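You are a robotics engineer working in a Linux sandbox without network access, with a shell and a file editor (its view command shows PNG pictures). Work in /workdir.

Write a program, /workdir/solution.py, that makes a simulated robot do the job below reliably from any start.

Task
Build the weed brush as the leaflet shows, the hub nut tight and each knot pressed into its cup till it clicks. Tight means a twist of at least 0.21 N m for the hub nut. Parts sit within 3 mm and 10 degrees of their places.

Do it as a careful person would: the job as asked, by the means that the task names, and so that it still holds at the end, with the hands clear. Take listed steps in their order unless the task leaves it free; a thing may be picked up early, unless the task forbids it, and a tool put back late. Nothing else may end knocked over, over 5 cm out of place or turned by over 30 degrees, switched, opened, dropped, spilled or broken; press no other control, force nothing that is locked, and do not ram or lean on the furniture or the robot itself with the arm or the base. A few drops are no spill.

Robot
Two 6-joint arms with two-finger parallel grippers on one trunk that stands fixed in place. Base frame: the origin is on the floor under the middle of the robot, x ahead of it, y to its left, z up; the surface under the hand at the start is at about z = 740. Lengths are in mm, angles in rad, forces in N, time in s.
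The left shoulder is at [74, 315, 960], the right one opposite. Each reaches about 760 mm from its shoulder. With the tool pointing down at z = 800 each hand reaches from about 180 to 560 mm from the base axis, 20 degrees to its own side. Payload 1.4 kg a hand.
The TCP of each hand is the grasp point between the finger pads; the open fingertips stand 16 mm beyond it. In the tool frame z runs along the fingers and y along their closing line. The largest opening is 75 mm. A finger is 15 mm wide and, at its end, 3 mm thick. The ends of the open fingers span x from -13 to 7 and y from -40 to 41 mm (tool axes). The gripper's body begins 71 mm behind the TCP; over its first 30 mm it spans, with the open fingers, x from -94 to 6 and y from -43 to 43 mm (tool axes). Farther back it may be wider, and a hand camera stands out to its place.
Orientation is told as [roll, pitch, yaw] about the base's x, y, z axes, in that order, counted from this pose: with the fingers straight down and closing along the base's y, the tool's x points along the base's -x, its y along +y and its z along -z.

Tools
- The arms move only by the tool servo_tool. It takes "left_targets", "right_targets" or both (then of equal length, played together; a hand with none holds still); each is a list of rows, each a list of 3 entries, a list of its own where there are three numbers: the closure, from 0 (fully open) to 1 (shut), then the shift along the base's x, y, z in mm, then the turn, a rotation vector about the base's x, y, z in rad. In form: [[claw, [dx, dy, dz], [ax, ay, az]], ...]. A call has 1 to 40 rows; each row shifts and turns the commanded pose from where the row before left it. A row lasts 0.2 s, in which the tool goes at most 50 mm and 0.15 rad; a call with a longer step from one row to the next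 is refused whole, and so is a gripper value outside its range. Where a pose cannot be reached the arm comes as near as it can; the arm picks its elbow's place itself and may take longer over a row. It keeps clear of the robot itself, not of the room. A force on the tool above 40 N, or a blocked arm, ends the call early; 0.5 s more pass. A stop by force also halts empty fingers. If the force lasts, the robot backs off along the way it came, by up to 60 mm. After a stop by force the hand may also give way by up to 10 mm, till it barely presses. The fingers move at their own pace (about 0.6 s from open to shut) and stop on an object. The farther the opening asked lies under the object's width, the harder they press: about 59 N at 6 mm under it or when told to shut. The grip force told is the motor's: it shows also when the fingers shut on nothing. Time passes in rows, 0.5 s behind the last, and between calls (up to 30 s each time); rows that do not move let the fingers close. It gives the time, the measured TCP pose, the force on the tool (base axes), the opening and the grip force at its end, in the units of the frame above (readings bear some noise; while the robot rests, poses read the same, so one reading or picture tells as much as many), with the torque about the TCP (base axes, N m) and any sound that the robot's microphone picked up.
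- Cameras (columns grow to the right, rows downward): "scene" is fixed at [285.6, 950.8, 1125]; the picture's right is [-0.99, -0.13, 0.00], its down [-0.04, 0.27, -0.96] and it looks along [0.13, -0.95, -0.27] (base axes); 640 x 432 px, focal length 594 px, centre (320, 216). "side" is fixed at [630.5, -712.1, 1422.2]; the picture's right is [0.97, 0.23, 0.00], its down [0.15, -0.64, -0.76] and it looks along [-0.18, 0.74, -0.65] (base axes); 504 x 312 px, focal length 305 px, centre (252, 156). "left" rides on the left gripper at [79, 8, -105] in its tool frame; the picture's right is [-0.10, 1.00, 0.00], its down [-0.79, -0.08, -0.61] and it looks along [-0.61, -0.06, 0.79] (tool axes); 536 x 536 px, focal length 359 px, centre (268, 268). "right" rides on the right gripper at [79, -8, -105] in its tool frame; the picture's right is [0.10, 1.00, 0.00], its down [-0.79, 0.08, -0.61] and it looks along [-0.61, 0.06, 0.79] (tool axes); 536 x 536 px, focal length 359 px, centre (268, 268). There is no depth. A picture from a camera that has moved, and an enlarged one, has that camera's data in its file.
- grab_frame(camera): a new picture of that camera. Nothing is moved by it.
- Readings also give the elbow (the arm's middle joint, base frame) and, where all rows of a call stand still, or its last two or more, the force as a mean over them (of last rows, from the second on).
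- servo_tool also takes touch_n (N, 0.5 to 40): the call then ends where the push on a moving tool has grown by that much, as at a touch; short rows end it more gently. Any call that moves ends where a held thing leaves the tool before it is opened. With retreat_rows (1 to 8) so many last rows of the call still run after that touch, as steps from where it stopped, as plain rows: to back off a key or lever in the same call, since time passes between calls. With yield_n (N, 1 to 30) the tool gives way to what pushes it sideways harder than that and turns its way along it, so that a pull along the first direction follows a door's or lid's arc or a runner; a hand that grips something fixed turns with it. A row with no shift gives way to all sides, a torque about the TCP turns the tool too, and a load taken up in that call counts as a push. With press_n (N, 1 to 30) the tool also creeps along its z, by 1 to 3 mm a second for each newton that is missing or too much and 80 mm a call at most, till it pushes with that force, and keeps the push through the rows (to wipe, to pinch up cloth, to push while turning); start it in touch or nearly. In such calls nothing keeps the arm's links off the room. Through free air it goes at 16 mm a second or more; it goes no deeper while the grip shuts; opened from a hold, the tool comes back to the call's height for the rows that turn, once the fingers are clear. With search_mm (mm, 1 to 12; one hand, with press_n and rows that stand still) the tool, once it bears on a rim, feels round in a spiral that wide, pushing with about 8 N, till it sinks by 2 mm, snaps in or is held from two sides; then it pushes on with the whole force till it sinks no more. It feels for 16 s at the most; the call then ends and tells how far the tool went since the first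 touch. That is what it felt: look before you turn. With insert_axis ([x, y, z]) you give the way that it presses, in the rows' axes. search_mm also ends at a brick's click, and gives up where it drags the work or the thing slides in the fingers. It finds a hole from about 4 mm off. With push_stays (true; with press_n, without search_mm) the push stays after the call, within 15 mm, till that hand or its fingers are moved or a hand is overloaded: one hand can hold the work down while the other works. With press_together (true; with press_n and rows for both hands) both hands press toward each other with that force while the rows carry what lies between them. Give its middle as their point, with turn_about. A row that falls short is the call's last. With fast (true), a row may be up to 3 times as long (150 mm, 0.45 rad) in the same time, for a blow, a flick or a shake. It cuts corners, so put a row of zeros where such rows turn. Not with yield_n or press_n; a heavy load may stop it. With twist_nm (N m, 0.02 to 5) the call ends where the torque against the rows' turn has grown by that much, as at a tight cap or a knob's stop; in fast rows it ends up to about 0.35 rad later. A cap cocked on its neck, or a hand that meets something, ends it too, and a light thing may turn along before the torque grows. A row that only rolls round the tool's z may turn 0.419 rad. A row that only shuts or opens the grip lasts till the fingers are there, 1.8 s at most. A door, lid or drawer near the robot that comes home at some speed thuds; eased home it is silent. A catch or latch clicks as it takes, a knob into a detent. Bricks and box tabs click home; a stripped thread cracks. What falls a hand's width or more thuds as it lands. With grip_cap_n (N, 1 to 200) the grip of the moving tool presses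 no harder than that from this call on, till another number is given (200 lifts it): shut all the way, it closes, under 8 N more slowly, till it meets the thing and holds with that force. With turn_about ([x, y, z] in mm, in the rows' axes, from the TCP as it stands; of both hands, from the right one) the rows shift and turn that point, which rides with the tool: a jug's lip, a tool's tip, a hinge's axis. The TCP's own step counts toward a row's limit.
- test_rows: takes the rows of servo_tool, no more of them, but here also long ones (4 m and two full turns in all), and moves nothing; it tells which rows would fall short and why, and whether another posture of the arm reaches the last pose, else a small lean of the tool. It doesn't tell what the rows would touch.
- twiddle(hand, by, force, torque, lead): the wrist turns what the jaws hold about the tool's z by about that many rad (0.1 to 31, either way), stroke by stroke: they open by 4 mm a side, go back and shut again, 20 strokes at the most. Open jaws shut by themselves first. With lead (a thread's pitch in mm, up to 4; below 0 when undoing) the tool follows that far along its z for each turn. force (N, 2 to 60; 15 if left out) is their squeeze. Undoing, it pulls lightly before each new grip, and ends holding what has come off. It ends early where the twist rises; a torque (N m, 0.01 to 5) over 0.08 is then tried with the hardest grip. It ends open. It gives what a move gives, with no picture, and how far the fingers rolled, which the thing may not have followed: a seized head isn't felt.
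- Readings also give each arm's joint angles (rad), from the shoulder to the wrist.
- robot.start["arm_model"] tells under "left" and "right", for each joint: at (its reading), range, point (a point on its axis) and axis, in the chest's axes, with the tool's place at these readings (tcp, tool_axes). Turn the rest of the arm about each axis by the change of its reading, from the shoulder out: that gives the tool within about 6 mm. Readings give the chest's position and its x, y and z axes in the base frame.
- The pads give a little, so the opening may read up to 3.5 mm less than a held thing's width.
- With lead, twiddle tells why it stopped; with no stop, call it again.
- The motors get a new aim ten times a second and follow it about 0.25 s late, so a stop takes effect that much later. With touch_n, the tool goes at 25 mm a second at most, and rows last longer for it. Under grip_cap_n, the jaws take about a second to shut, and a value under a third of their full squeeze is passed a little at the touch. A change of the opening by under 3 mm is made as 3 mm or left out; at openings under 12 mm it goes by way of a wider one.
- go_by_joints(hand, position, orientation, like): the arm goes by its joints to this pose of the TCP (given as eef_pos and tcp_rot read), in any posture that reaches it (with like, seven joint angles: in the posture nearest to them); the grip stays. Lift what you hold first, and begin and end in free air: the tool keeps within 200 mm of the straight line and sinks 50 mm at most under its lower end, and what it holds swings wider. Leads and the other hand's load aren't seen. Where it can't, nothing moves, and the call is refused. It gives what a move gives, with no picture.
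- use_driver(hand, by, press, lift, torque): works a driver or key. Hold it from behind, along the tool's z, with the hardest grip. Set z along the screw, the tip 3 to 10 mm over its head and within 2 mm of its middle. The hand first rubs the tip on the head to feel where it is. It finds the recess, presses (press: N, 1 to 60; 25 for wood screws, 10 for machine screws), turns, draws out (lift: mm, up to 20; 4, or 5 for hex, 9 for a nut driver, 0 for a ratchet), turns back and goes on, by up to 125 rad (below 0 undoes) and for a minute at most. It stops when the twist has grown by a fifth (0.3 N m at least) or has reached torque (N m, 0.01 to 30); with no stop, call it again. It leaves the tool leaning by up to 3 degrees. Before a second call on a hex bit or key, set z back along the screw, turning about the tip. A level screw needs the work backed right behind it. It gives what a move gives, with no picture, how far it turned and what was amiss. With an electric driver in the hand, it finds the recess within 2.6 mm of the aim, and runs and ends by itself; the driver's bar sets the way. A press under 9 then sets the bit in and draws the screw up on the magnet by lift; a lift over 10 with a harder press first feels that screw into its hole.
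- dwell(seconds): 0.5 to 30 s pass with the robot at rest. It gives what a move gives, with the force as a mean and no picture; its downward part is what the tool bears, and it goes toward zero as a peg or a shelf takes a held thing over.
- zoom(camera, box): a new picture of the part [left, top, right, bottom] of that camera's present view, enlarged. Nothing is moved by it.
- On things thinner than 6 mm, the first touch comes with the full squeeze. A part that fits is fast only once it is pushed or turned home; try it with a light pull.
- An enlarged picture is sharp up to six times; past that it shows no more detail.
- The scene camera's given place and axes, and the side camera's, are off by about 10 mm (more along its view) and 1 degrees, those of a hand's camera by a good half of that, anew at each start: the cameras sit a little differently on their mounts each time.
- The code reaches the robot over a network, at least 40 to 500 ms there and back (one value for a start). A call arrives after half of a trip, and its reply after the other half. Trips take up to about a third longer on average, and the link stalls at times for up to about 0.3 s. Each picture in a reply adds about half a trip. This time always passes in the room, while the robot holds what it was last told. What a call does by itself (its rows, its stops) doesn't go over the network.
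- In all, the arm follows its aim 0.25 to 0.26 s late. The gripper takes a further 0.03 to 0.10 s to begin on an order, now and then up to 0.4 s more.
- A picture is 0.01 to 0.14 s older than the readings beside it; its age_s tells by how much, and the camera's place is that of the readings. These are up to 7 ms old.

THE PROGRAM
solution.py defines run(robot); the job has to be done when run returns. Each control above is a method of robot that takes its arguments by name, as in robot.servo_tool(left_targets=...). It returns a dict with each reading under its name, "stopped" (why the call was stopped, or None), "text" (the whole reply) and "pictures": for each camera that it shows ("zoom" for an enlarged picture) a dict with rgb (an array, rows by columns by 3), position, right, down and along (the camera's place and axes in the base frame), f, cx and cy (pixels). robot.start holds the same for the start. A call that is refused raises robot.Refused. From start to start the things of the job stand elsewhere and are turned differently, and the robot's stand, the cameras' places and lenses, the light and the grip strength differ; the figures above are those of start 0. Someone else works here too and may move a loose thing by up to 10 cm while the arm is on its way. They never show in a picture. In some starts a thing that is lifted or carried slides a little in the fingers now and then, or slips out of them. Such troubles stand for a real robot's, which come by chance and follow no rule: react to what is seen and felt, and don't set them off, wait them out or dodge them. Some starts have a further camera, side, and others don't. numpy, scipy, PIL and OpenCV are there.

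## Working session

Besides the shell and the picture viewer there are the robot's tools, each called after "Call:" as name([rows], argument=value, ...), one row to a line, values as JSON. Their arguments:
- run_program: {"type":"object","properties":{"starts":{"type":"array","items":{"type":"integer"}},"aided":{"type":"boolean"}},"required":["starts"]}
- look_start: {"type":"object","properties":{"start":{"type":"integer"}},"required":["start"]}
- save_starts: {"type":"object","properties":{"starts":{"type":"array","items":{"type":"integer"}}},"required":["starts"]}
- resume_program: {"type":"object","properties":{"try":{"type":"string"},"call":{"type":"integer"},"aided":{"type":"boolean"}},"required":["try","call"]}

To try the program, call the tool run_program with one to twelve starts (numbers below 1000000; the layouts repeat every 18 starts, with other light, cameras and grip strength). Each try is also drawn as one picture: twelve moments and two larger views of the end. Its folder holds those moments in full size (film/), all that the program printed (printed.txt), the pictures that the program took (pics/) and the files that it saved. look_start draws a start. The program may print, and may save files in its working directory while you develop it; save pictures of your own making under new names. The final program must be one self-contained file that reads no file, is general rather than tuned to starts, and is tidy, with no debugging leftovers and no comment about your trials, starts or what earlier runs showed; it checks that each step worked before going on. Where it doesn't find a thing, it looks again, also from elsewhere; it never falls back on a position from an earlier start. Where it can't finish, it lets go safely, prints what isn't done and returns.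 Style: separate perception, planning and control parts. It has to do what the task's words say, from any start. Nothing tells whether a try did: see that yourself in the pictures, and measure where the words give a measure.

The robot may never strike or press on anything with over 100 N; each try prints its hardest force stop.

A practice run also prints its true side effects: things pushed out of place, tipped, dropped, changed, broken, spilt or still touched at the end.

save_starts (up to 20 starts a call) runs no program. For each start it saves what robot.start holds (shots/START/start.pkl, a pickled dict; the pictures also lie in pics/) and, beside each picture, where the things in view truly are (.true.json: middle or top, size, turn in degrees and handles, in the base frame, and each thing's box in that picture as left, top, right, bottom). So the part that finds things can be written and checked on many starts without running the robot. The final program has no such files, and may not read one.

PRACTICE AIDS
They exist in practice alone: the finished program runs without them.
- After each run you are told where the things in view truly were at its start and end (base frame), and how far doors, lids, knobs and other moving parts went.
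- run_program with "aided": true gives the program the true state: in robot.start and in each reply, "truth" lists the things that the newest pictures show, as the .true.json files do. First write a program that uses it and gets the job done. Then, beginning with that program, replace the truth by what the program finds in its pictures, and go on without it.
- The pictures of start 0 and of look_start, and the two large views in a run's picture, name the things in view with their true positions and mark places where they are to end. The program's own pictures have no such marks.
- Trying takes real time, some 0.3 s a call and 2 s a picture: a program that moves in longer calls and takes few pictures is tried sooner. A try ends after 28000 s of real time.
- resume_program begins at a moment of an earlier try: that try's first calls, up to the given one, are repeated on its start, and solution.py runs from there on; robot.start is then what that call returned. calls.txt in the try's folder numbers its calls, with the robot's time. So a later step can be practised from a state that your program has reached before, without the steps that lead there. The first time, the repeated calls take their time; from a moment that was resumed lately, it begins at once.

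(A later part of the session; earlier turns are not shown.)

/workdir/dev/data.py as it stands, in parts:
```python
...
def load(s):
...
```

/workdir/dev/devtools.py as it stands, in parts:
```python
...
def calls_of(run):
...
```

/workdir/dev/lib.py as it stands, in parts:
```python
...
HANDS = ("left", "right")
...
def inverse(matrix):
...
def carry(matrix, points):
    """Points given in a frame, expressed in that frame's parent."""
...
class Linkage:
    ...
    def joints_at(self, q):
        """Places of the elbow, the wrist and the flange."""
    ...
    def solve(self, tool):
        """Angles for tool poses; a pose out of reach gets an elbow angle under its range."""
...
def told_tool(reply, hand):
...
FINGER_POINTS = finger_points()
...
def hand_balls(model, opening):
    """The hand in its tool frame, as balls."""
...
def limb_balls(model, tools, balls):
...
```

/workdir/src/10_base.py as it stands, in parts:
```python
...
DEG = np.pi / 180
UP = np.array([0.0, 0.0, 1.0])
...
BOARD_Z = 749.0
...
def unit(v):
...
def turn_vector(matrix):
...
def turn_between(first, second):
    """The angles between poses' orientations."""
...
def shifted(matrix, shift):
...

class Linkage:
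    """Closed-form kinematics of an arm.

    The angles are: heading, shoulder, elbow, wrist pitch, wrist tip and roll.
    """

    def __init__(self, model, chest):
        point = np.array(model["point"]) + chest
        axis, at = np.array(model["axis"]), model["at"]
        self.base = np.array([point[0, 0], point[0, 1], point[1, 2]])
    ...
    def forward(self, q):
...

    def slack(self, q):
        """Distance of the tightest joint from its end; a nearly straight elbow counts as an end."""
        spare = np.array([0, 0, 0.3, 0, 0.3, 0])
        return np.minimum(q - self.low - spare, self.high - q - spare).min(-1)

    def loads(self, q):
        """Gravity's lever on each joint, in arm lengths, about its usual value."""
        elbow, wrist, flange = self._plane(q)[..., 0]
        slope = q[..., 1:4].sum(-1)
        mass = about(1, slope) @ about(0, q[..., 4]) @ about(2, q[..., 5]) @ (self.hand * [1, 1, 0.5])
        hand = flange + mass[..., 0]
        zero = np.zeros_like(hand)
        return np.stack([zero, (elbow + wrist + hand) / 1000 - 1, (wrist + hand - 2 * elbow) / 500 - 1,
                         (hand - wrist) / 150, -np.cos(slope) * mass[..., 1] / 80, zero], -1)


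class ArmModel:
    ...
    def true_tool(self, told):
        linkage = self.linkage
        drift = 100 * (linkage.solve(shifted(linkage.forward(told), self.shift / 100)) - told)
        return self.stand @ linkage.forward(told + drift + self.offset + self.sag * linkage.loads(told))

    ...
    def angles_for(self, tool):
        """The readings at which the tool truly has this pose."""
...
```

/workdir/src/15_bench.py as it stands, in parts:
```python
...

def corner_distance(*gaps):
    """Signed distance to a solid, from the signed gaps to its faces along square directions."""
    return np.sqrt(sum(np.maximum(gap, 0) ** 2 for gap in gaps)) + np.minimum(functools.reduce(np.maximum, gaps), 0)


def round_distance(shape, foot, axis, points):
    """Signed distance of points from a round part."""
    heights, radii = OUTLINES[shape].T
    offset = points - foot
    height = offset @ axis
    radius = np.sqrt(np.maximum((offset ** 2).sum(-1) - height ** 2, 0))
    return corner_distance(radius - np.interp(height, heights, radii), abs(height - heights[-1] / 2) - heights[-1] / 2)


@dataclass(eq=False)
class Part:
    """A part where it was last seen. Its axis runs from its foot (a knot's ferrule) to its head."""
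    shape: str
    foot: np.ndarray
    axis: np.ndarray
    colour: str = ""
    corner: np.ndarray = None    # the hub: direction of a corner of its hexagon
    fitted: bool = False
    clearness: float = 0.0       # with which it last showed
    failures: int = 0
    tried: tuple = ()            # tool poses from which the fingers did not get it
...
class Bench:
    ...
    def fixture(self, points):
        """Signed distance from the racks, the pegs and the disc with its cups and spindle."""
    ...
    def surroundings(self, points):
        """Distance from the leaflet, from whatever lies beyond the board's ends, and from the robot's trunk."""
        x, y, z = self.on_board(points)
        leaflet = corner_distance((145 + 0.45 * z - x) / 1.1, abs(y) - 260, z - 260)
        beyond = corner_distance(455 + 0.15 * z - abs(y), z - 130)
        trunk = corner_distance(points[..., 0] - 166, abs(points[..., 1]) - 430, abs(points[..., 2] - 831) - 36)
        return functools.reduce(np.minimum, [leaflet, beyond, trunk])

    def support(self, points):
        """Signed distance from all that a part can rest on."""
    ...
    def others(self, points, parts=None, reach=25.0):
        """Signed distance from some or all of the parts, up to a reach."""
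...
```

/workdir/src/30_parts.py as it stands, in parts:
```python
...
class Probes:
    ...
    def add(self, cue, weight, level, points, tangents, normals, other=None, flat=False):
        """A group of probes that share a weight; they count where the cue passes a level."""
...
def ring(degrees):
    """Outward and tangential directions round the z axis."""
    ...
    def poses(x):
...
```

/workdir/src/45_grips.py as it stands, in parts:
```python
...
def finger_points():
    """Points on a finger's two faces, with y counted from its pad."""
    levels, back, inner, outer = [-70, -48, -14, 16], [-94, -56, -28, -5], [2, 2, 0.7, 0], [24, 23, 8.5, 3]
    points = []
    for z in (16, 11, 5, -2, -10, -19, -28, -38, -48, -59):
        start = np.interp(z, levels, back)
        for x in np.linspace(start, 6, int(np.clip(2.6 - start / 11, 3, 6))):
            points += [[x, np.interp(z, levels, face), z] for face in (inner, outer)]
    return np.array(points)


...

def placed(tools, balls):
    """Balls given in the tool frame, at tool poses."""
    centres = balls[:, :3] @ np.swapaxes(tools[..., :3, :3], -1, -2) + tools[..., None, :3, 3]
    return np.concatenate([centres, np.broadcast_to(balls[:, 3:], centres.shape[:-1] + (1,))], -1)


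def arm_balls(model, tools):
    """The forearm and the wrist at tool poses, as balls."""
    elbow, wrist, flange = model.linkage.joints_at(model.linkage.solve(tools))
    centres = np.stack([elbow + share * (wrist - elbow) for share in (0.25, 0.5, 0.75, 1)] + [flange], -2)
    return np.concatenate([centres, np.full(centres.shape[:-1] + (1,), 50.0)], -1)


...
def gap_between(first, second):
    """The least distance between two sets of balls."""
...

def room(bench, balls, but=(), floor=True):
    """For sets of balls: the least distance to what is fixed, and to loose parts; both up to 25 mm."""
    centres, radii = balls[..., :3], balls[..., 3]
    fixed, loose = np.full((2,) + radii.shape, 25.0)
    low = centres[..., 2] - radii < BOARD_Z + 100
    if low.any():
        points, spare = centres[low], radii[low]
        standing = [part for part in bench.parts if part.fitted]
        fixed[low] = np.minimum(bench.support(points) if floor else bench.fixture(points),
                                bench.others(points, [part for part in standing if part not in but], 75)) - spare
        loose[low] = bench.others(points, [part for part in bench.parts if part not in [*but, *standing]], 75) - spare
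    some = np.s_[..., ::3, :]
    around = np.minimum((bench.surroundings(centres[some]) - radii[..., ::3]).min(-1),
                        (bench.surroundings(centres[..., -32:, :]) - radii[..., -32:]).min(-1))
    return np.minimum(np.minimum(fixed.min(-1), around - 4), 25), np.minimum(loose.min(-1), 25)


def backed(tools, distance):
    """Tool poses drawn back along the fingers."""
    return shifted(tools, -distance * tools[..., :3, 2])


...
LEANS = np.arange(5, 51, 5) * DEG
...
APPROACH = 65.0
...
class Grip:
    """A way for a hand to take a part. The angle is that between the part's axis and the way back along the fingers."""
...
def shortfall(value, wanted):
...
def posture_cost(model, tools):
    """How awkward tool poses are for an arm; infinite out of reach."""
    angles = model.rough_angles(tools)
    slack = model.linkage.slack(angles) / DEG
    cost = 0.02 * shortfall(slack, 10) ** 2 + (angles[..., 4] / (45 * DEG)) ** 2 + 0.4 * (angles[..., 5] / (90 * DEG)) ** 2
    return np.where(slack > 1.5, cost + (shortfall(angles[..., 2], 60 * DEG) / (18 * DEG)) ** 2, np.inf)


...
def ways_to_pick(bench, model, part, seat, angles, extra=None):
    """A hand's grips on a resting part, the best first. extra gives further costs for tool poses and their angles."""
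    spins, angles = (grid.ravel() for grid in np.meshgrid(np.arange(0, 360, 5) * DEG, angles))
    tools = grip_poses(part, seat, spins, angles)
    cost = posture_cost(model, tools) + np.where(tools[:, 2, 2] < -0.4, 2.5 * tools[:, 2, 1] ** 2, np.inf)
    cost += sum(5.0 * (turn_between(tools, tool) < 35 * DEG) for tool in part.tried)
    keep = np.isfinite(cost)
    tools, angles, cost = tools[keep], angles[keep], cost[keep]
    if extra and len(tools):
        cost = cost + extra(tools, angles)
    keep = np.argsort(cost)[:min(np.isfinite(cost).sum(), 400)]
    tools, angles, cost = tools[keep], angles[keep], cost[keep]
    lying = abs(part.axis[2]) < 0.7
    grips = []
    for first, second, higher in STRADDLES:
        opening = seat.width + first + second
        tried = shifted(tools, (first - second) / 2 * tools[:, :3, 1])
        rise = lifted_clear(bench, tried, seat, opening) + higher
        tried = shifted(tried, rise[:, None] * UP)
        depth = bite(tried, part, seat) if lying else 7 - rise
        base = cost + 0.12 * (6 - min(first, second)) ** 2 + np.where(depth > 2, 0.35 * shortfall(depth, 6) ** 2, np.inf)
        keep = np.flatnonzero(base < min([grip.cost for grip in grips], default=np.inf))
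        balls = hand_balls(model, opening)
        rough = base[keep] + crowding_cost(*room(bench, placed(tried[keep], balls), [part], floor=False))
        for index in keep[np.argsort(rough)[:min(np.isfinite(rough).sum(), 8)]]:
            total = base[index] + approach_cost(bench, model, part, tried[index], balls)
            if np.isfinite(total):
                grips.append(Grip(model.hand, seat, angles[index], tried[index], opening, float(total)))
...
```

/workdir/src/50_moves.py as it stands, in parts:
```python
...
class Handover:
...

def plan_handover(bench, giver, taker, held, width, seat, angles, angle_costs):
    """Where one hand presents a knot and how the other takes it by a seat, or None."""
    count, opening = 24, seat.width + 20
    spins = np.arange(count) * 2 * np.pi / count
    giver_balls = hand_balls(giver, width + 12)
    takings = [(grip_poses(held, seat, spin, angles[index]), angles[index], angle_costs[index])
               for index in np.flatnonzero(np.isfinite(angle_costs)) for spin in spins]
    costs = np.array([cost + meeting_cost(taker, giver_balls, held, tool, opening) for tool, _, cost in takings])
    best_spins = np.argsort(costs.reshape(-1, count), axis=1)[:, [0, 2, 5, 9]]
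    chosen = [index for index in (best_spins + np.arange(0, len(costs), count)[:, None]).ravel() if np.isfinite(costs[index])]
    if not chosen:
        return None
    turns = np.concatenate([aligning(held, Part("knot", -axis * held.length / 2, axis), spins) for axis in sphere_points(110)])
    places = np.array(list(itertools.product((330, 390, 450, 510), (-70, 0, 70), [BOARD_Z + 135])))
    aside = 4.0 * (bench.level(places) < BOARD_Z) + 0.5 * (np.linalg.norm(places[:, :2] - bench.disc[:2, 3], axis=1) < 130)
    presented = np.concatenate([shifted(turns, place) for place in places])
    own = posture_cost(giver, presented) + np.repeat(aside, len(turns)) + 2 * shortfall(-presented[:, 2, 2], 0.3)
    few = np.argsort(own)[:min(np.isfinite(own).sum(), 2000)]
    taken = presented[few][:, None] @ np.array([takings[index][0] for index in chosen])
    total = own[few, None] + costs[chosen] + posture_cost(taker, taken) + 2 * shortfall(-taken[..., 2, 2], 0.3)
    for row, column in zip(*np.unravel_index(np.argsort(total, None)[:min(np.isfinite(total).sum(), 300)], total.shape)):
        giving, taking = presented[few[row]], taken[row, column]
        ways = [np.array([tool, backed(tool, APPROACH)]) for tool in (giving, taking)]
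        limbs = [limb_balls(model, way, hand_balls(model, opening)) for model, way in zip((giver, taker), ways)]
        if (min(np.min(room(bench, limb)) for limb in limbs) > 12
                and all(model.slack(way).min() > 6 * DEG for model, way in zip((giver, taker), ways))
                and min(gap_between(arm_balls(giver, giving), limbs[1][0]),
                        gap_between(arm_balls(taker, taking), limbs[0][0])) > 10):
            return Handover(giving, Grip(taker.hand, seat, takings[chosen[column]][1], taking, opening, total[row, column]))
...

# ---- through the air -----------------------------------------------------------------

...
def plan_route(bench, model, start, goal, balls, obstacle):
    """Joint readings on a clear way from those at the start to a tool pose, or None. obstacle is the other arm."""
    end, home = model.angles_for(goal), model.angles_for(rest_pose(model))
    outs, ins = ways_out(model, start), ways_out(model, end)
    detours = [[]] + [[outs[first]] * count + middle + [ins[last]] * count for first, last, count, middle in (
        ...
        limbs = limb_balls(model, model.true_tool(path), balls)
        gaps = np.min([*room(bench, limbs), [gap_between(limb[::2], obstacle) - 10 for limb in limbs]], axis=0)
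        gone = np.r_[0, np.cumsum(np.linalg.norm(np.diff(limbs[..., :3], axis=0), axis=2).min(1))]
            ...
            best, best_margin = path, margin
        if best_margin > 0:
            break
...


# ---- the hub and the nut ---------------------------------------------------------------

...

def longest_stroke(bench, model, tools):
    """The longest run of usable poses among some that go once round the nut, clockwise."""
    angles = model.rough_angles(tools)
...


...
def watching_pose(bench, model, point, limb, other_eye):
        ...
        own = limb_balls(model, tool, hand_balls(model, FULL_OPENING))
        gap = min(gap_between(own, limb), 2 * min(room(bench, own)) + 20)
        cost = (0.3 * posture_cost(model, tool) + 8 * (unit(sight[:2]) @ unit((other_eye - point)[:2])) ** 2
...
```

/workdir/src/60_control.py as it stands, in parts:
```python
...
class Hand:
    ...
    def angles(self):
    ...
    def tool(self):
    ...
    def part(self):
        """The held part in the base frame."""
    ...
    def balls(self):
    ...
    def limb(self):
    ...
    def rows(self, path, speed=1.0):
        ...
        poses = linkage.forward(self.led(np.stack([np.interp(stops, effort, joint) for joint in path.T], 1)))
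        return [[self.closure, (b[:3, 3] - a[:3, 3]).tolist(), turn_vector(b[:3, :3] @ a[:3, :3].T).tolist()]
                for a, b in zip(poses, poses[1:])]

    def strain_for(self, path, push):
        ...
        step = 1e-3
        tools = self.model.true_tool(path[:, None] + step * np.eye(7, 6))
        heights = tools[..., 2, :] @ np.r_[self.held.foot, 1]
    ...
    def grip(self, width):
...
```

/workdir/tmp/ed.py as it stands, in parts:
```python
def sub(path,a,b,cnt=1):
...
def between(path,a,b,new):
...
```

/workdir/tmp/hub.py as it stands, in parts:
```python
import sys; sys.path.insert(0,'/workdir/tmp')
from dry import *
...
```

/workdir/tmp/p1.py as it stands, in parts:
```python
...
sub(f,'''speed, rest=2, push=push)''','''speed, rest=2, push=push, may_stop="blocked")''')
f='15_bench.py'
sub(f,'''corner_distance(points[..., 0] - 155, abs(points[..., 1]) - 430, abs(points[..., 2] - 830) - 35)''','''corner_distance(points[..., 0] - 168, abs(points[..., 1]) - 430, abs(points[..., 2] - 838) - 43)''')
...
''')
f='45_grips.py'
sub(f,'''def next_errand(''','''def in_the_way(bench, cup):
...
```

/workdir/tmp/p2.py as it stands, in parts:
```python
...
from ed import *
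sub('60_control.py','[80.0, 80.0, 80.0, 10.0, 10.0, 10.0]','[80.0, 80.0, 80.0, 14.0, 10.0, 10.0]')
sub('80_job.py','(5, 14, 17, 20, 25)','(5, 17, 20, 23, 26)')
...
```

```bash
cd /workdir && grep -h -B1 "cannot go as far" runs/029_start*/out.txt | grep "^    #" | sed -e 's/F=.*w=//' | cut -c1-330 | head -20
```

```text
    #288 t=651.5  r[4] p=[335.5, -89.5, 922.2] 44.8   ['right hand out of reach, approached as far as the arm can: row 2 (row 2: the arm would meet the other arm; short by 7.0 mm and 0.0 rad)']
    #82 t=183.5  r[4] p=[231.4, 189.8, 837.2] 56.0   ["right hand out of reach, approached as far as the arm can: row 1 (row 1: the arm would meet the robot's body; short by 12.0 mm and 0.0 rad)"]
    #91 t=198.8  r[4] p=[261.6, 202.1, 790.7] 56.0   ["right hand out of reach, approached as far as the arm can: row 1 (row 1: the arm would meet the robot's body; short by 4.0 mm and 0.0 rad)"]
    #139 t=288.5  r[4] p=[258.0, 190.6, 795.9] 56.0   ["right hand out of reach, approached as far as the arm can: row 1 (row 1: the arm would meet the robot's body; short by 4.0 mm and 0.0 rad)"]
    #146 t=299.9  r[4] p=[232.2, 186.5, 832.3] 56.0   ["right hand out of reach, approached as far as the arm can: row 1 (row 1: the arm would meet the robot's body; short by 12.0 mm and 0.0 rad)"]
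    #155 t=315.3  r[4] p=[261.7, 202.0, 788.0] 56.0   ["right hand out of reach, approached as far as the arm can: row 2 (row 2: the arm would meet the robot's body; short by 7.0 mm and 0.0 rad)"]
    #203 t=408.8  r[4] p=[257.4, 196.3, 786.5] 56.0   ["right hand out of reach, approached as far as the arm can: row 3 (row 3: the arm would meet the robot's body; short by 4.0 mm and 0.0 rad)"]
    #210 t=420.9  r[4] p=[229.7, 193.3, 834.0] 54.0   ["right hand out of reach, approached as far as the arm can: row 1 (row 1: the arm would meet the robot's body; short by 12.0 mm and 0.0 rad)"]
    #220 t=437.7  r[1] p=[261.7, 203.5, 781.9] 56.0   ["right hand out of reach, approached as far as the arm can: row 1 (row 1: the arm would meet the robot's body; short by 7.0 mm and 0.0 rad)"]
    #158 t=342.2  l[4] p=[328.4, -26.0, 789.6] 54.2   ["left hand out of reach, approached as far as the arm can: row 1 (row 1: the arm would meet the robot's body; short by 4.0 mm and 0.0 rad)"]
    #160 t=344.3  l[4] p=[328.4, -25.9, 789.5] 54.2   ["left hand out of reach, approached as far as the arm can: row 1 (row 1: the arm would meet the robot's body; short by 10.0 mm and 0.0 rad)"]
    #162 t=346.5  l[4] p=[328.4, -25.9, 789.5] 54.2   ["left hand out of reach, approached as far as the arm can: row 1 (row 1: the arm would meet the robot's body; short by 11.0 mm and 0.0 rad)"]
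    #164 t=348.6  l[4] p=[328.4, -25.9, 789.5] 54.2   ["left hand out of reach, approached as far as the arm can: row 1 (row 1: the arm would meet the robot's body; short by 10.0 mm and 0.0 rad)"]
```

```bash
cd /workdir && cat > tmp/hh.py <<'E'
from devtools import *
res=[]
for run in sorted(glob.glob('runs/029_start*')):
    job=pickle.load(open(run+'/job_77.pkl','rb')) if os.path.exists(run+'/job_77.pkl') else pickle.load(open(sorted(glob.glob(run+'/job_*.pkl'))[0],'rb'))
    C=calls_of(run[5:]); nf=2*len(FINGER_POINTS)
    for i,(n,name,k,r) in enumerate(C):
        if name!='servo_tool' or np.linalg.norm(np.array(r['left_eef_pos'])-r['right_eef_pos'])>110: continue
        B=[limb_balls(job.models[h],told_tool(r,h),hand_balls(job.models[h],r[h+'_grip_width'])) for h in HANDS]
        for b in B: b[-5:,3]=35
        D=cdist(B[0][:,:3],B[1][:,:3])-B[0][:,3:]-B[1][:,3]
        f,b,c,a=np.s_[:nf],np.s_[nf:-13],np.s_[-13:-5],np.s_[-5:]
        m=lambda p,q:round(min(D[p,q].min(),D[q,p].min()))
        res.append((m(f,f),m(f,b),m(b,b),m(f,c),m(b,c),m(c,c),m(np.s_[:],a),run[-2:],n))
R=np.array([r[:7] for r in res]); print('ff fb bb fc bc cc arm'); print(np.percentile(R,[0,2,10,50],axis=0))
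for r in res:
    if r[7]=='38' and 285<r[8]<292: print(r)
for j in range(7): print(sorted(res,key=lambda r:r[j])[:2])
E
./py tmp/hh.py
```

```text
ff fb bb fc bc cc arm
[[  4.    10.     7.    11.     5.    36.    47.  ]
 [  5.64  23.84  25.64  23.    10.64  52.64  55.  ]
 [ 12.    38.    38.2   36.    27.    90.2   69.2 ]
 [ 27.    62.    73.    73.    67.   177.   117.  ]]
(29, 44, 57, 101, 59, 219, 70, '38', 286)
(23, 44, 51, 91, 49, 208, 60, '38', 287)
(21, 44, 49, 88, 46, 204, 57, '38', 288)
(21, 44, 49, 88, 45, 204, 57, '38', 289)
[(4, 37, 55, 123, 123, 199, 104, '41', 420), (4, 48, 28, 45, 8, 182, 59, '41', 581)]
[(15, 10, 13, 88, 65, 168, 86, '41', 460), (17, 11, 18, 96, 73, 177, 88, '41', 459)]
[(10, 15, 7, 75, 54, 153, 73, '41', 461), (14, 15, 7, 74, 53, 152, 73, '41', 462)]
[(13, 39, 40, 11, 5, 174, 81, '41', 362), (16, 38, 39, 12, 5, 174, 81, '41', 361)]
[(16, 38, 39, 12, 5, 174, 81, '41', 361), (13, 39, 40, 11, 5, 174, 81, '41', 362)]
[(19, 87, 96, 107, 67, 36, 152, '41', 471), (18, 86, 96, 107, 67, 36, 152, '41', 472)]
[(10, 44, 34, 71, 28, 188, 47, '43', 368), (11, 44, 35, 71, 28, 189, 47, '43', 369)]
```

```bash
cd /workdir && cat > tmp/hh2.py <<'E'
from devtools import *
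res=[]
def segs(m,T):
    J=m.linkage.joints_at(m.linkage.solve(T)); P=[J[0],J[1],J[2],carry(T,[-44,0,-100]),carry(T,[-44,0,-70]),T[:3,3]]
    return [np.linspace(a,b,8) for a,b in zip(P,P[1:])]+[carry(T,[[85,0,-125]])]
for run in sorted(glob.glob('runs/029_start*')):
    job=pickle.load(open(sorted(glob.glob(run+'/job_*.pkl'))[0],'rb'))
    for n,name,k,r in calls_of(run[5:]):
        if name!='servo_tool' or np.linalg.norm(np.array(r['left_eef_pos'])-r['right_eef_pos'])>110: continue
        A,B=[segs(job.models[h],told_tool(r,h)) for h in HANDS]
        D=np.array([[cdist(a,b).min() for b in B] for a in A]); D=np.minimum(D,D.T)
        res.append((D,run[-2:],n))
bad=[r for r in res if r[1]=='38' and r[2]==288][0][0]
ok=np.min([r[0] for r in res if not(r[1]=='38' and 286<r[2]<292)],0)
print('fore wristlink motor body fingers cam'); print(bad.round()); print(ok.round())
E
./py tmp/hh2.py
```

```text
fore wristlink motor body fingers cam
[[298. 265. 250. 248. 234. 157.]
 [265. 242. 209. 200. 161. 117.]
 [250. 209. 166. 149.  96. 111.]
 [248. 200. 149. 131.  67. 115.]
 [234. 161.  96.  67.  53. 126.]
 [157. 117. 111. 115. 126. 240.]]
[[218. 210. 207. 205. 204. 154.]
 [210. 207. 175. 154. 152. 107.]
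 [207. 175. 129. 103.  89.  89.]
 [205. 154. 103.  86.  60.  74.]
 [204. 152.  89.  60.  33.  74.]
 [154. 107.  89.  74.  74.  87.]]
```

```bash
cd /workdir && sed -e "s/hand_balls(job.models\[h\],r\[h+'_grip_width'\])/hand_balls(job.models[h],75)/" tmp/hh.py > tmp/hh3.py && ./py tmp/hh3.py | head -9; cat > tmp/c2.py <<'E'
from devtools import *
C={c[0]:c for c in calls_of('029_start38')}
for n in (287,288):
    r=C[n][3]; print(n,[(h,r[h+'_eef_pos'],r[h+'_tcp_rot'],r[h+'_grip_width'],np.degrees(r[h+'_joint angles']).round()) for h in HANDS])
L,Rr=told_tool(r,'left'),told_tool(r,'right'); print(inverse(L)@Rr); print(C[288][2])
E
./py tmp/c2.py; ls runs/029_start38/pics | sed -n '1,400p' | grep -E "^28[0-9]|^29[0-2]" | grep png
```

```text
ff fb bb fc bc cc arm
[[  2.     1.     7.     6.     5.    36.    47.  ]
 [  4.64  15.64  25.64  10.64  10.64  52.64  55.  ]
 [ 10.2   24.2   38.2   24.    27.    90.2   69.2 ]
 [ 28.    53.    73.    63.    67.   177.   110.  ]]
(28, 44, 57, 104, 59, 219, 70, '38', 286)
(23, 44, 51, 94, 49, 208, 60, '38', 287)
(21, 44, 49, 91, 46, 204, 57, '38', 288)
(21, 44, 49, 91, 45, 204, 57, '38', 289)
287 [('left', [322.5, -50.1, 869.3], [0.213, -0.817, -1.141], 12.8, array([ 56.,  15.,   0., 126.,  -9.,  95.,  -7.])), ('right', [336.4, -90.8, 925.5], [0.134, 0.389, -0.92], 44.8, array([ 19.,  17.,   0., 104.,  58.,  66.,  74.]))]
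288 [('left', [322.5, -50.1, 869.3], [0.213, -0.817, -1.141], 12.8, array([ 56.,  15.,   0., 126.,  -9.,  95.,  -7.])), ('right', [335.5, -89.5, 922.2], [0.134, 0.389, -0.92], 44.8, array([ 20.,  18.,   0., 105.,  57.,  67.,  74.]))]
[[  0.34   0.02   0.94 -66.79]
 [ -0.     1.    -0.02  -3.2 ]
 [ -0.94   0.     0.34  -6.98]
 [  0.     0.     0.     1.  ]]
{'right_targets': [[0.4066666666666666, [-0.20564416943994956, 1.306594338391065, -3.5816629897002485], [-0.00048710204363941977, -0.0006388772089351722, 0.0006312068358645025]], [0.4066666666666666, [-0.3717830600255638, 2.3607417470491328, -6.468744602743527], [-0.0008789971348516758, -0.0011538284368155462, 0.0011400832630414812]], [0.4066666666666666, [-0.24905671029165433, 1.58033229299771, -4.328456078555291], [-0.0005876248219864301, -0.0007720534291476671, 0.000762919777408375]], [0.4066666666666666, [-0.12490417459315495, 0.7921857167803807, -2.169193497160677], [-0.0002943210721069236, -0.0003869114064132708, 0.00038234935614667485]]]}
289_zoom.png
```

```bash
cd /workdir && cat tmp/ed.py && cat > tmp/stat.py <<'E'
import sys,re,glob,collections
for run in sys.argv[1:]:
    t=open(f'runs/{run}/out.txt').read()
    ent=[(b.split('\n')[0],len(re.findall(r'\n  inhand',b.split('PICK')[0]))) for b in t.split('\nENTER')[1:]]
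    print(run,'aims',''.join(str(min(n,9)) for _,n in ent),'leans',[int(h.split()[-1]) for h,_ in ent],'passes',t.count('\nPASS'))
E
python3 tmp/stat.py 029_start51 029_start41 029_start43 029_start38 029_start70 029_start42; cat tmp/dry.py
```

```text
def sub(path,a,b,cnt=1):
    path='/workdir/src/'+path if '/' not in path else path
    s=open(path).read(); assert s.count(a)>=1,(path,a); open(path,'w').write(s.replace(a,b) if cnt==0 else s.replace(a,b,cnt))
def between(path,a,b,new):
    path='/workdir/src/'+path if '/' not in path else path
    s=open(path).read(); i=s.index(a); j=s.index(b,i) if b else len(s); open(path,'w').write(s[:i]+new+s[j:])
029_start51 aims 022111111111211111111 leans [5, 5, 15, 20, 20, 25, 20, 21, 30, 30, 15, 10, 20, 15, 35, 35, 25, 5, 10, 10, 10] passes 17
029_start41 aims 11122111111212111111211 leans [10, 10, 10, 10, 20, 20, 20, 30, 30, 35, 35, 30, 35, 15, 15, 20, 15, 25, 25, 30, 25, 15, 15] passes 18
029_start43 aims 22111113112112221114 leans [15, 20, 25, 30, 35, 25, 15, 15, 35, 15, 30, 30, 25, 35, 30, 40, 25, 35, 25, 25] passes 16
029_start38 aims 221111188888 leans [5, 15, 30, 20, 25, 10, 30, 10, 15, 15, 15, 15] passes 8
029_start70 aims 2 leans [50] passes 0
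029_start42 aims  leans [] passes 0
"kinematic dry run: perfect robot, no pictures"
import sys; sys.path.insert(0,'/workdir/dev')
from data import *
from scipy.spatial.transform import Rotation
class Fake:
    class Refused(Exception): pass
    def __init__(s,start): s.start=start; s.T={h:told_tool(start,h) for h in HANDS}; s.w={h:75. for h in HANDS}; s.t=0; s.n=0
    def servo_tool(s,**k):
        r={'stopped':None,'text':''}; s.n+=1
        for h in HANDS:
            rows=k.get(h+'_targets')
            if rows:
                assert len(rows)<=40
                for c,d,a in rows:
                    assert np.linalg.norm(d)<=50 and np.linalg.norm(a)<=0.15,(d,a)
                    s.T[h]=pose(turn(a)@s.T[h][:3,:3],s.T[h][:3,3]+d); s.w[h]=75*(1-c) if c<1 else s.shut(h)
                s.t+=0.2*len(rows)+0.9
            r[h+'_eef_pos']=s.T[h][:3,3]; r[h+'_tcp_rot']=Rotation.from_matrix(s.T[h][:3,:3]@np.diag([-1,1,-1])).as_euler('xyz'); r[h+'_grip_width']=s.w[h]; r[h+'_wrist_force']=[0,0,0]; r[h+'_moment']=[0,0,.4]
        if k.get('twist_nm') and s.job.nut_turn>37: r['stopped']='torque'
        return r
    def shut(s,h): return s.want[h]
def dry(s):
    S=load(s); models,b=pickle.load(open(f'tmp/bench{s}.pkl','rb')); F=Fake(S['start']); F.want={}; job=Job(F); F.job=job; job.models=models; job.bench=b
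    for n,h in job.hands.items(): h.model=models[n]; F.T[n]=h.model.linkage.forward(h.model.angles_for(rest_pose(h.model)))
    for m in models.values(): m.heading,m.backlash,m.note=0,0,lambda t:None
    job.rig.reply=F.servo_tool(); return job,F
Hand.led=lambda h,p:p
Hand.look_closely=lambda *a:None; lib.review=lambda *a:None; Handler.sight_held=lambda *a,**k:None; lib.disc_motion=lambda *a:None
_take=Hand.take
def take(h,p,seat): h.rig.robot.want[h.name]=seat.width-1.3; return _take(h,p,seat)
Hand.take=take
_enter=Handler.enter
def enter(j,h,g,*a,**k): j.rig.robot.floor=g.foot[2]; return _enter(j,h,g,*a,**k)
Handler.enter=enter
def bear(h,tool,push,speed=0):
    F=h.rig.robot; F.T[h.name]=h.model.linkage.forward(h.model.angles_for(tool)); h.play(h.still(6))
    if push>10: h.held.fitted=True
Hand.bear=bear
_follow=Hand.follow
Hand.follow=lambda h,path,speed=1.0,rest=0,push=None,**k:_follow(h,path,speed,rest,None,**k)
Handler.aim=lambda j,h,g:g
LAST={}
for nm in ('plan_handover','plan_route'):
    def mk(nm,f):
        def g(*a): LAST[nm]=a; return f(*a)
        return g
    setattr(lib,nm,mk(nm,getattr(lib,nm)))
if __name__=='__main__':
  for s in map(int,sys.argv[1:]):
    job,F=dry(s); t=time.process_time(); out=[]
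    for k in job.bench.parts:
        if k.shape=='knot' and not k.colour: k.colour='black'
    for name,step in [('hub',job.fit_hub),('nut',job.set_nut),('tight',job.tighten_nut)]+[(c,lambda c=c,n=n:job.fit_knot(c,n+1)) for c in COLOURS for n in range(6)]:
        if name in COLOURS and not job.loose('knot',name): continue
        try: step()
        except Trouble as e:
            if os.environ.get('STOP'): pickle.dump((job.bench,job.models,{n:(h.angles,h.held,h.opening,h.balls) for n,h in job.hands.items()},LAST),open('tmp/fail.pkl','wb')); raise
            tb=[f.name for f in traceback.extract_tb(e.__traceback__)]; out.append((name,str(e),tb[2:-1]))
            for n,h in job.hands.items(): h.held=None; h.closure=0; F.w[n]=75; F.T[n]=h.model.linkage.forward(h.model.angles_for(rest_pose(h.model)))
            job.rig.reply=F.servo_tool()
    print(s,'sim',round(F.t),'calls',F.n,'cpu',round(time.process_time()-t),'left',[job.bench.free_cups(c) for c in COLOURS],out,flush=True)
```

```bash
cd /workdir && cp -r src tmp/src_029 && cat > tmp/e.py <<'E'
import sys; sys.path.insert(0,'/workdir/tmp')
from ed import *
# ---- base: guard
sub('10_base.py','''class Linkage:
''','''def corner_distance(*gaps):
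    """Signed distance to a solid, from the signed gaps to its faces along square directions."""
    return np.sqrt(sum(np.maximum(gap, 0) ** 2 for gap in gaps)) + np.minimum(functools.reduce(np.maximum, gaps), 0)


def trunk_distance(points):
    """Signed distance from the robot's cross bar and from the arms' stands on it."""
    x, y, z = np.moveaxis(points, -1, 0)
    return np.minimum(corner_distance(x - 165, abs(y) - 430, abs(z - 831) - 35),
                      corner_distance(np.hypot(x - 60, abs(y) - 300) - 64, z - 1011))


def placed(tools, balls):
    """Balls (x, y, z, radius) given in the tool frame, at tool poses."""
    centres = balls[:, :3] @ np.swapaxes(tools[..., :3, :3], -1, -2) + tools[..., None, :3, 3]
    return np.concatenate([centres, np.broadcast_to(balls[:, 3:], centres.shape[:-1] + (1,))], -1)


# The corners of a hand, with the margin by which the robot keeps them off its trunk.
GUARD_BALLS = np.array([[x, side * y, z, radius] for side in (1, -1) for x, y, z, radius in (
    (-3, 37, 0, 14), (-8, 47, -55, 21), (-79, 46, -62, 21), (-74, 7, -131, 16), (85, 8, -125, 15), (-44, 0, -166, 38))])


class Linkage:
''')
between('10_base.py','    def slack(self, q):','    def loads','''    def slack(self, q):
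        """Distance of the tightest joint from its end; a nearly straight elbow and the trunk count as ends."""
        spare = np.array([0, 0, 0.3, 0, 0.3, 0])
        guard = placed(self.forward(q), GUARD_BALLS)
        return np.minimum(np.minimum(q - self.low - spare, self.high - q - spare).min(-1),
                          (trunk_distance(guard[..., :3]) - guard[..., 3]).min(-1) / 150)

''')
sub('10_base.py','''        drift = 100 * (linkage.solve(shifted(linkage.forward(told), self.shift / 100)) - told)
''','''        drift = np.clip(100 * (linkage.solve(shifted(linkage.forward(told), self.shift / 100)) - told), -0.1, 0.1)
''')
between('15_bench.py','def corner_distance','def round_distance','')
sub('15_bench.py','''        trunk = corner_distance(points[..., 0] - 166, abs(points[..., 1]) - 430, abs(points[..., 2] - 831) - 36)
        return functools.reduce(np.minimum, [leaflet, beyond, trunk])''','''        return functools.reduce(np.minimum, [leaflet, beyond, trunk_distance(points)])''')
# ---- grips
between('45_grips.py','def placed(tools','def arm_balls','')
sub('45_grips.py','(1,), 50.0)','(1,), 38.0)')
sub('45_grips.py','-48, -59):','-48, -59, -70):')
between('45_grips.py','def room(','def backed','''def gaps_to(bench, balls, but=(), floor=True):
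    """For sets of balls: the least distance to what is fixed, to loose parts and to the surroundings; up to 25 mm."""
    centres, radii = balls[..., :3], balls[..., 3]
    fixed, loose = np.full((2,) + radii.shape, 25.0)
    low = centres[..., 2] - radii < BOARD_Z + 100
    if low.any():
        points, spare = centres[low], radii[low]
        standing = [part for part in bench.parts if part.fitted]
        fixed[low] = np.minimum(bench.support(points) if floor else bench.fixture(points),
                                bench.others(points, [part for part in standing if part not in but], 75)) - spare
        loose[low] = bench.others(points, [part for part in bench.parts if part not in [*but, *standing]], 75) - spare
    return [np.minimum(gap.min(-1), 25) for gap in (fixed, loose, bench.surroundings(centres) - radii - 4)]


def room(bench, balls, but=(), floor=True):
    """For sets of balls: the least distance to what does not give way, and to what does."""
    fixed, loose, around = gaps_to(bench, balls, but, floor)
    return np.minimum(fixed, around), loose


''')
sub('45_grips.py','''(shortfall(angles[..., 2], 60 * DEG) / (18 * DEG)) ** 2''','''(shortfall(angles[..., 2], 62 * DEG) / (12 * DEG)) ** 2''')
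sub('45_grips.py','5.0 * (turn_between(tools, tool) < 35 * DEG)','12.0 * (turn_between(tools, tool) < 30 * DEG)')
sub('45_grips.py','''        tried = shifted(tried, rise[:, None] * UP)
''','''        tried = shifted(tried, rise[:, None] * upward)
''')
sub('45_grips.py','''    lying = abs(part.axis[2]) < 0.7
''','''    lying, closing = abs(part.axis[2]) < 0.7, tools[:, :3, 1]
    upward = (UP - closing[:, 2:] * closing) / (1 - closing[:, 2:] ** 2)
''')
sub('45_grips.py','''(first - second) / 2 * tools[:, :3, 1])''','''(first - second) / 2 * closing)''')
sub('45_grips.py','''np.where(tools[:, 2, 2] < -0.4, 2.5 * tools[:, 2, 1] ** 2, np.inf)''','''np.where(tools[:, 2, 2] < -0.4, 4 * tools[:, 2, 1] ** 2, np.inf)''')
# ---- moves
between('50_moves.py','        gaps = np.min([*room','        if best_margin > 0:','''        gaps = np.array([*gaps_to(bench, limbs), [gap_between(limb[::2], obstacle) - 10 for limb in limbs]])
        gone = np.r_[0, np.cumsum(np.linalg.norm(np.diff(limbs[..., :3], axis=0), axis=2).min(1))]
        wanted = np.minimum(np.minimum(gaps[:, :1] + 0.15 * gone, gaps[:, -1:] + 0.15 * (gone[-1] - gone)) - 2, 16)
        margin, slack = (gaps - wanted).min(), model.linkage.slack(path)
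        if (margin > best_margin and (gaps > np.minimum(wanted, 6) - 2).all()
                and slack.min() > min(slack[0], slack[-1], DEG) - DEG):
            best, best_margin = path, margin
''')
sub('50_moves.py','''# ---- the hub and the nut ---''','''def ways_back(bench, model, tool, balls, obstacle):
    """Poses to which empty fingers can draw back in a straight line, the best first."""
    back = -tool[:3, 2]
    steps = [length * unit(direction + aside) for length in (45, 25) for direction in (back, back + UP, UP)
             for aside in (np.zeros(3), *(0.5 * ring(np.arange(0, 360, 90))[0]))]
    ways = shifted(np.tile(tool, (len(steps), 6, 1, 1)), np.array(steps)[:, None] * np.linspace(0, 1, 6)[:, None])
    limbs = limb_balls(model, ways, balls)
    gaps = np.array([*gaps_to(bench, limbs), [[gap_between(limb[::2], obstacle) for limb in way] for way in limbs],
                     150 * model.slack(ways)])
    gaps = np.minimum(gaps, 15)
    score = gaps[..., -1].sum(0) + 4 * (gaps - np.minimum(gaps[..., :1], 3)).min(-1).clip(max=0).sum(0)
    return ways[np.argsort(-score - 3 * unit(steps) @ back), -1]


# ---- the hub and the nut ---''')
sub('50_moves.py','''def plan_handover(bench, giver, taker, held, width, seat, angles, angle_costs):
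    """Where one hand presents a knot and how the other takes it by a seat, or None."""''','''def handovers(bench, giver, taker, held, width, seat, angles, angle_costs):
    """Where one hand may present a knot and how the other may take it by a seat, the best ways first."""''')
sub('50_moves.py','''    if not chosen:
        return None
    turns''','''    if not chosen:
        return
    turns''')
between('50_moves.py','    for row, column in zip(*np.unravel','# ---- through the air','''    offered = set()
    for row, column in zip(*np.unravel_index(np.argsort(total, None)[:min(np.isfinite(total).sum(), 1500)], total.shape)):
        if column in offered:
            continue
        giving, taking = presented[few[row]], taken[row, column]
        ways = [np.array([tool, backed(tool, APPROACH)]) for tool in (giving, taking)]
        limbs = [limb_balls(model, way, hand_balls(model, opening)) for model, way in zip((giver, taker), ways)]
        if (min(np.min(room(bench, limb)) for limb in limbs) > 12
                and all(model.slack(way).min() > 6 * DEG for model, way in zip((giver, taker), ways))
                and min(gap_between(arm_balls(giver, giving), limbs[1][0]),
                        gap_between(arm_balls(taker, taking), limbs[0][0])) > 22):
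            offered.add(column)
            yield Handover(giving, Grip(taker.hand, seat, takings[chosen[column]][1], taking, opening, total[row, column]))


''')
between('50_moves.py','def longest_stroke','    """The longest run','''def plan_shift(bench, models, part, seat):
    """The best grip by which a hand can take an upright part at all, or None."""
    grips = [grip for model in models.values() for grip in ways_to_pick(bench, model, part, seat, np.r_[-LEANS[4::-1], LEANS])]
    return min(grips, key=lambda grip: grip.cost, default=None)


def longest_stroke(bench, model, tools):
''')
sub('50_moves.py','''limb), 2 * min(room(bench, own)) + 20)''','''limb) - 10, 2 * min(room(bench, own)) + 20)''')
# ---- control
sub('60_control.py','''        tools = self.model.true_tool(path[:, None] + step * np.eye(7, 6))''','''        tools = self.model.linkage.forward(path[:, None] + self.model.offset + step * np.eye(7, 6))''')
sub('60_control.py','''        return [[self.closure, (b[:3, 3] - a[:3, 3]).tolist(), turn_vector(b[:3, :3] @ a[:3, :3].T).tolist()]
                for a, b in zip(poses, poses[1:])]
''','''        return self.rows_through(poses)

    def rows_through(self, poses):
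        return [[self.closure, (b[:3, 3] - a[:3, 3]).tolist(), turn_vector(b[:3, :3] @ a[:3, :3].T).tolist()]
                for a, b in zip(poses, poses[1:])]

    def may_pass(self, *goals):
        """Whether the robot would let the hand go through true poses."""
        path = [self.angles, *(self.model.angles_for(goal) for goal in goals)]
        rows = self.rows_through(self.model.linkage.forward(np.array(path)))
        return "short" not in self.rig.robot.test_rows(**{self.name + "_targets": rows})["text"]
''')
E
python3 tmp/e.py && grep -n "def ring" -A5 src/30_parts.py && grep -n "def level_grid" -A6 src/20_view.py
```

```text
120:def ring(degrees):
121-    """Outward and tangential directions round the z axis."""
122-    cosine, sine = np.cos(np.multiply(degrees, DEG)), np.sin(np.multiply(degrees, DEG))
123-    return np.c_[cosine, sine, 0 * sine], np.c_[-sine, cosine, 0 * sine]
124-
125-
76:def level_grid(centre, half, step):
77-    """Points of a level square: rows go along y, columns along x."""
78-    ticks = np.arange(-half, half + step / 2, step)
79-    x, y = np.meshgrid(ticks, ticks)
80-    return np.stack([x, y, 0 * x], -1) + centre
81-
82-
```

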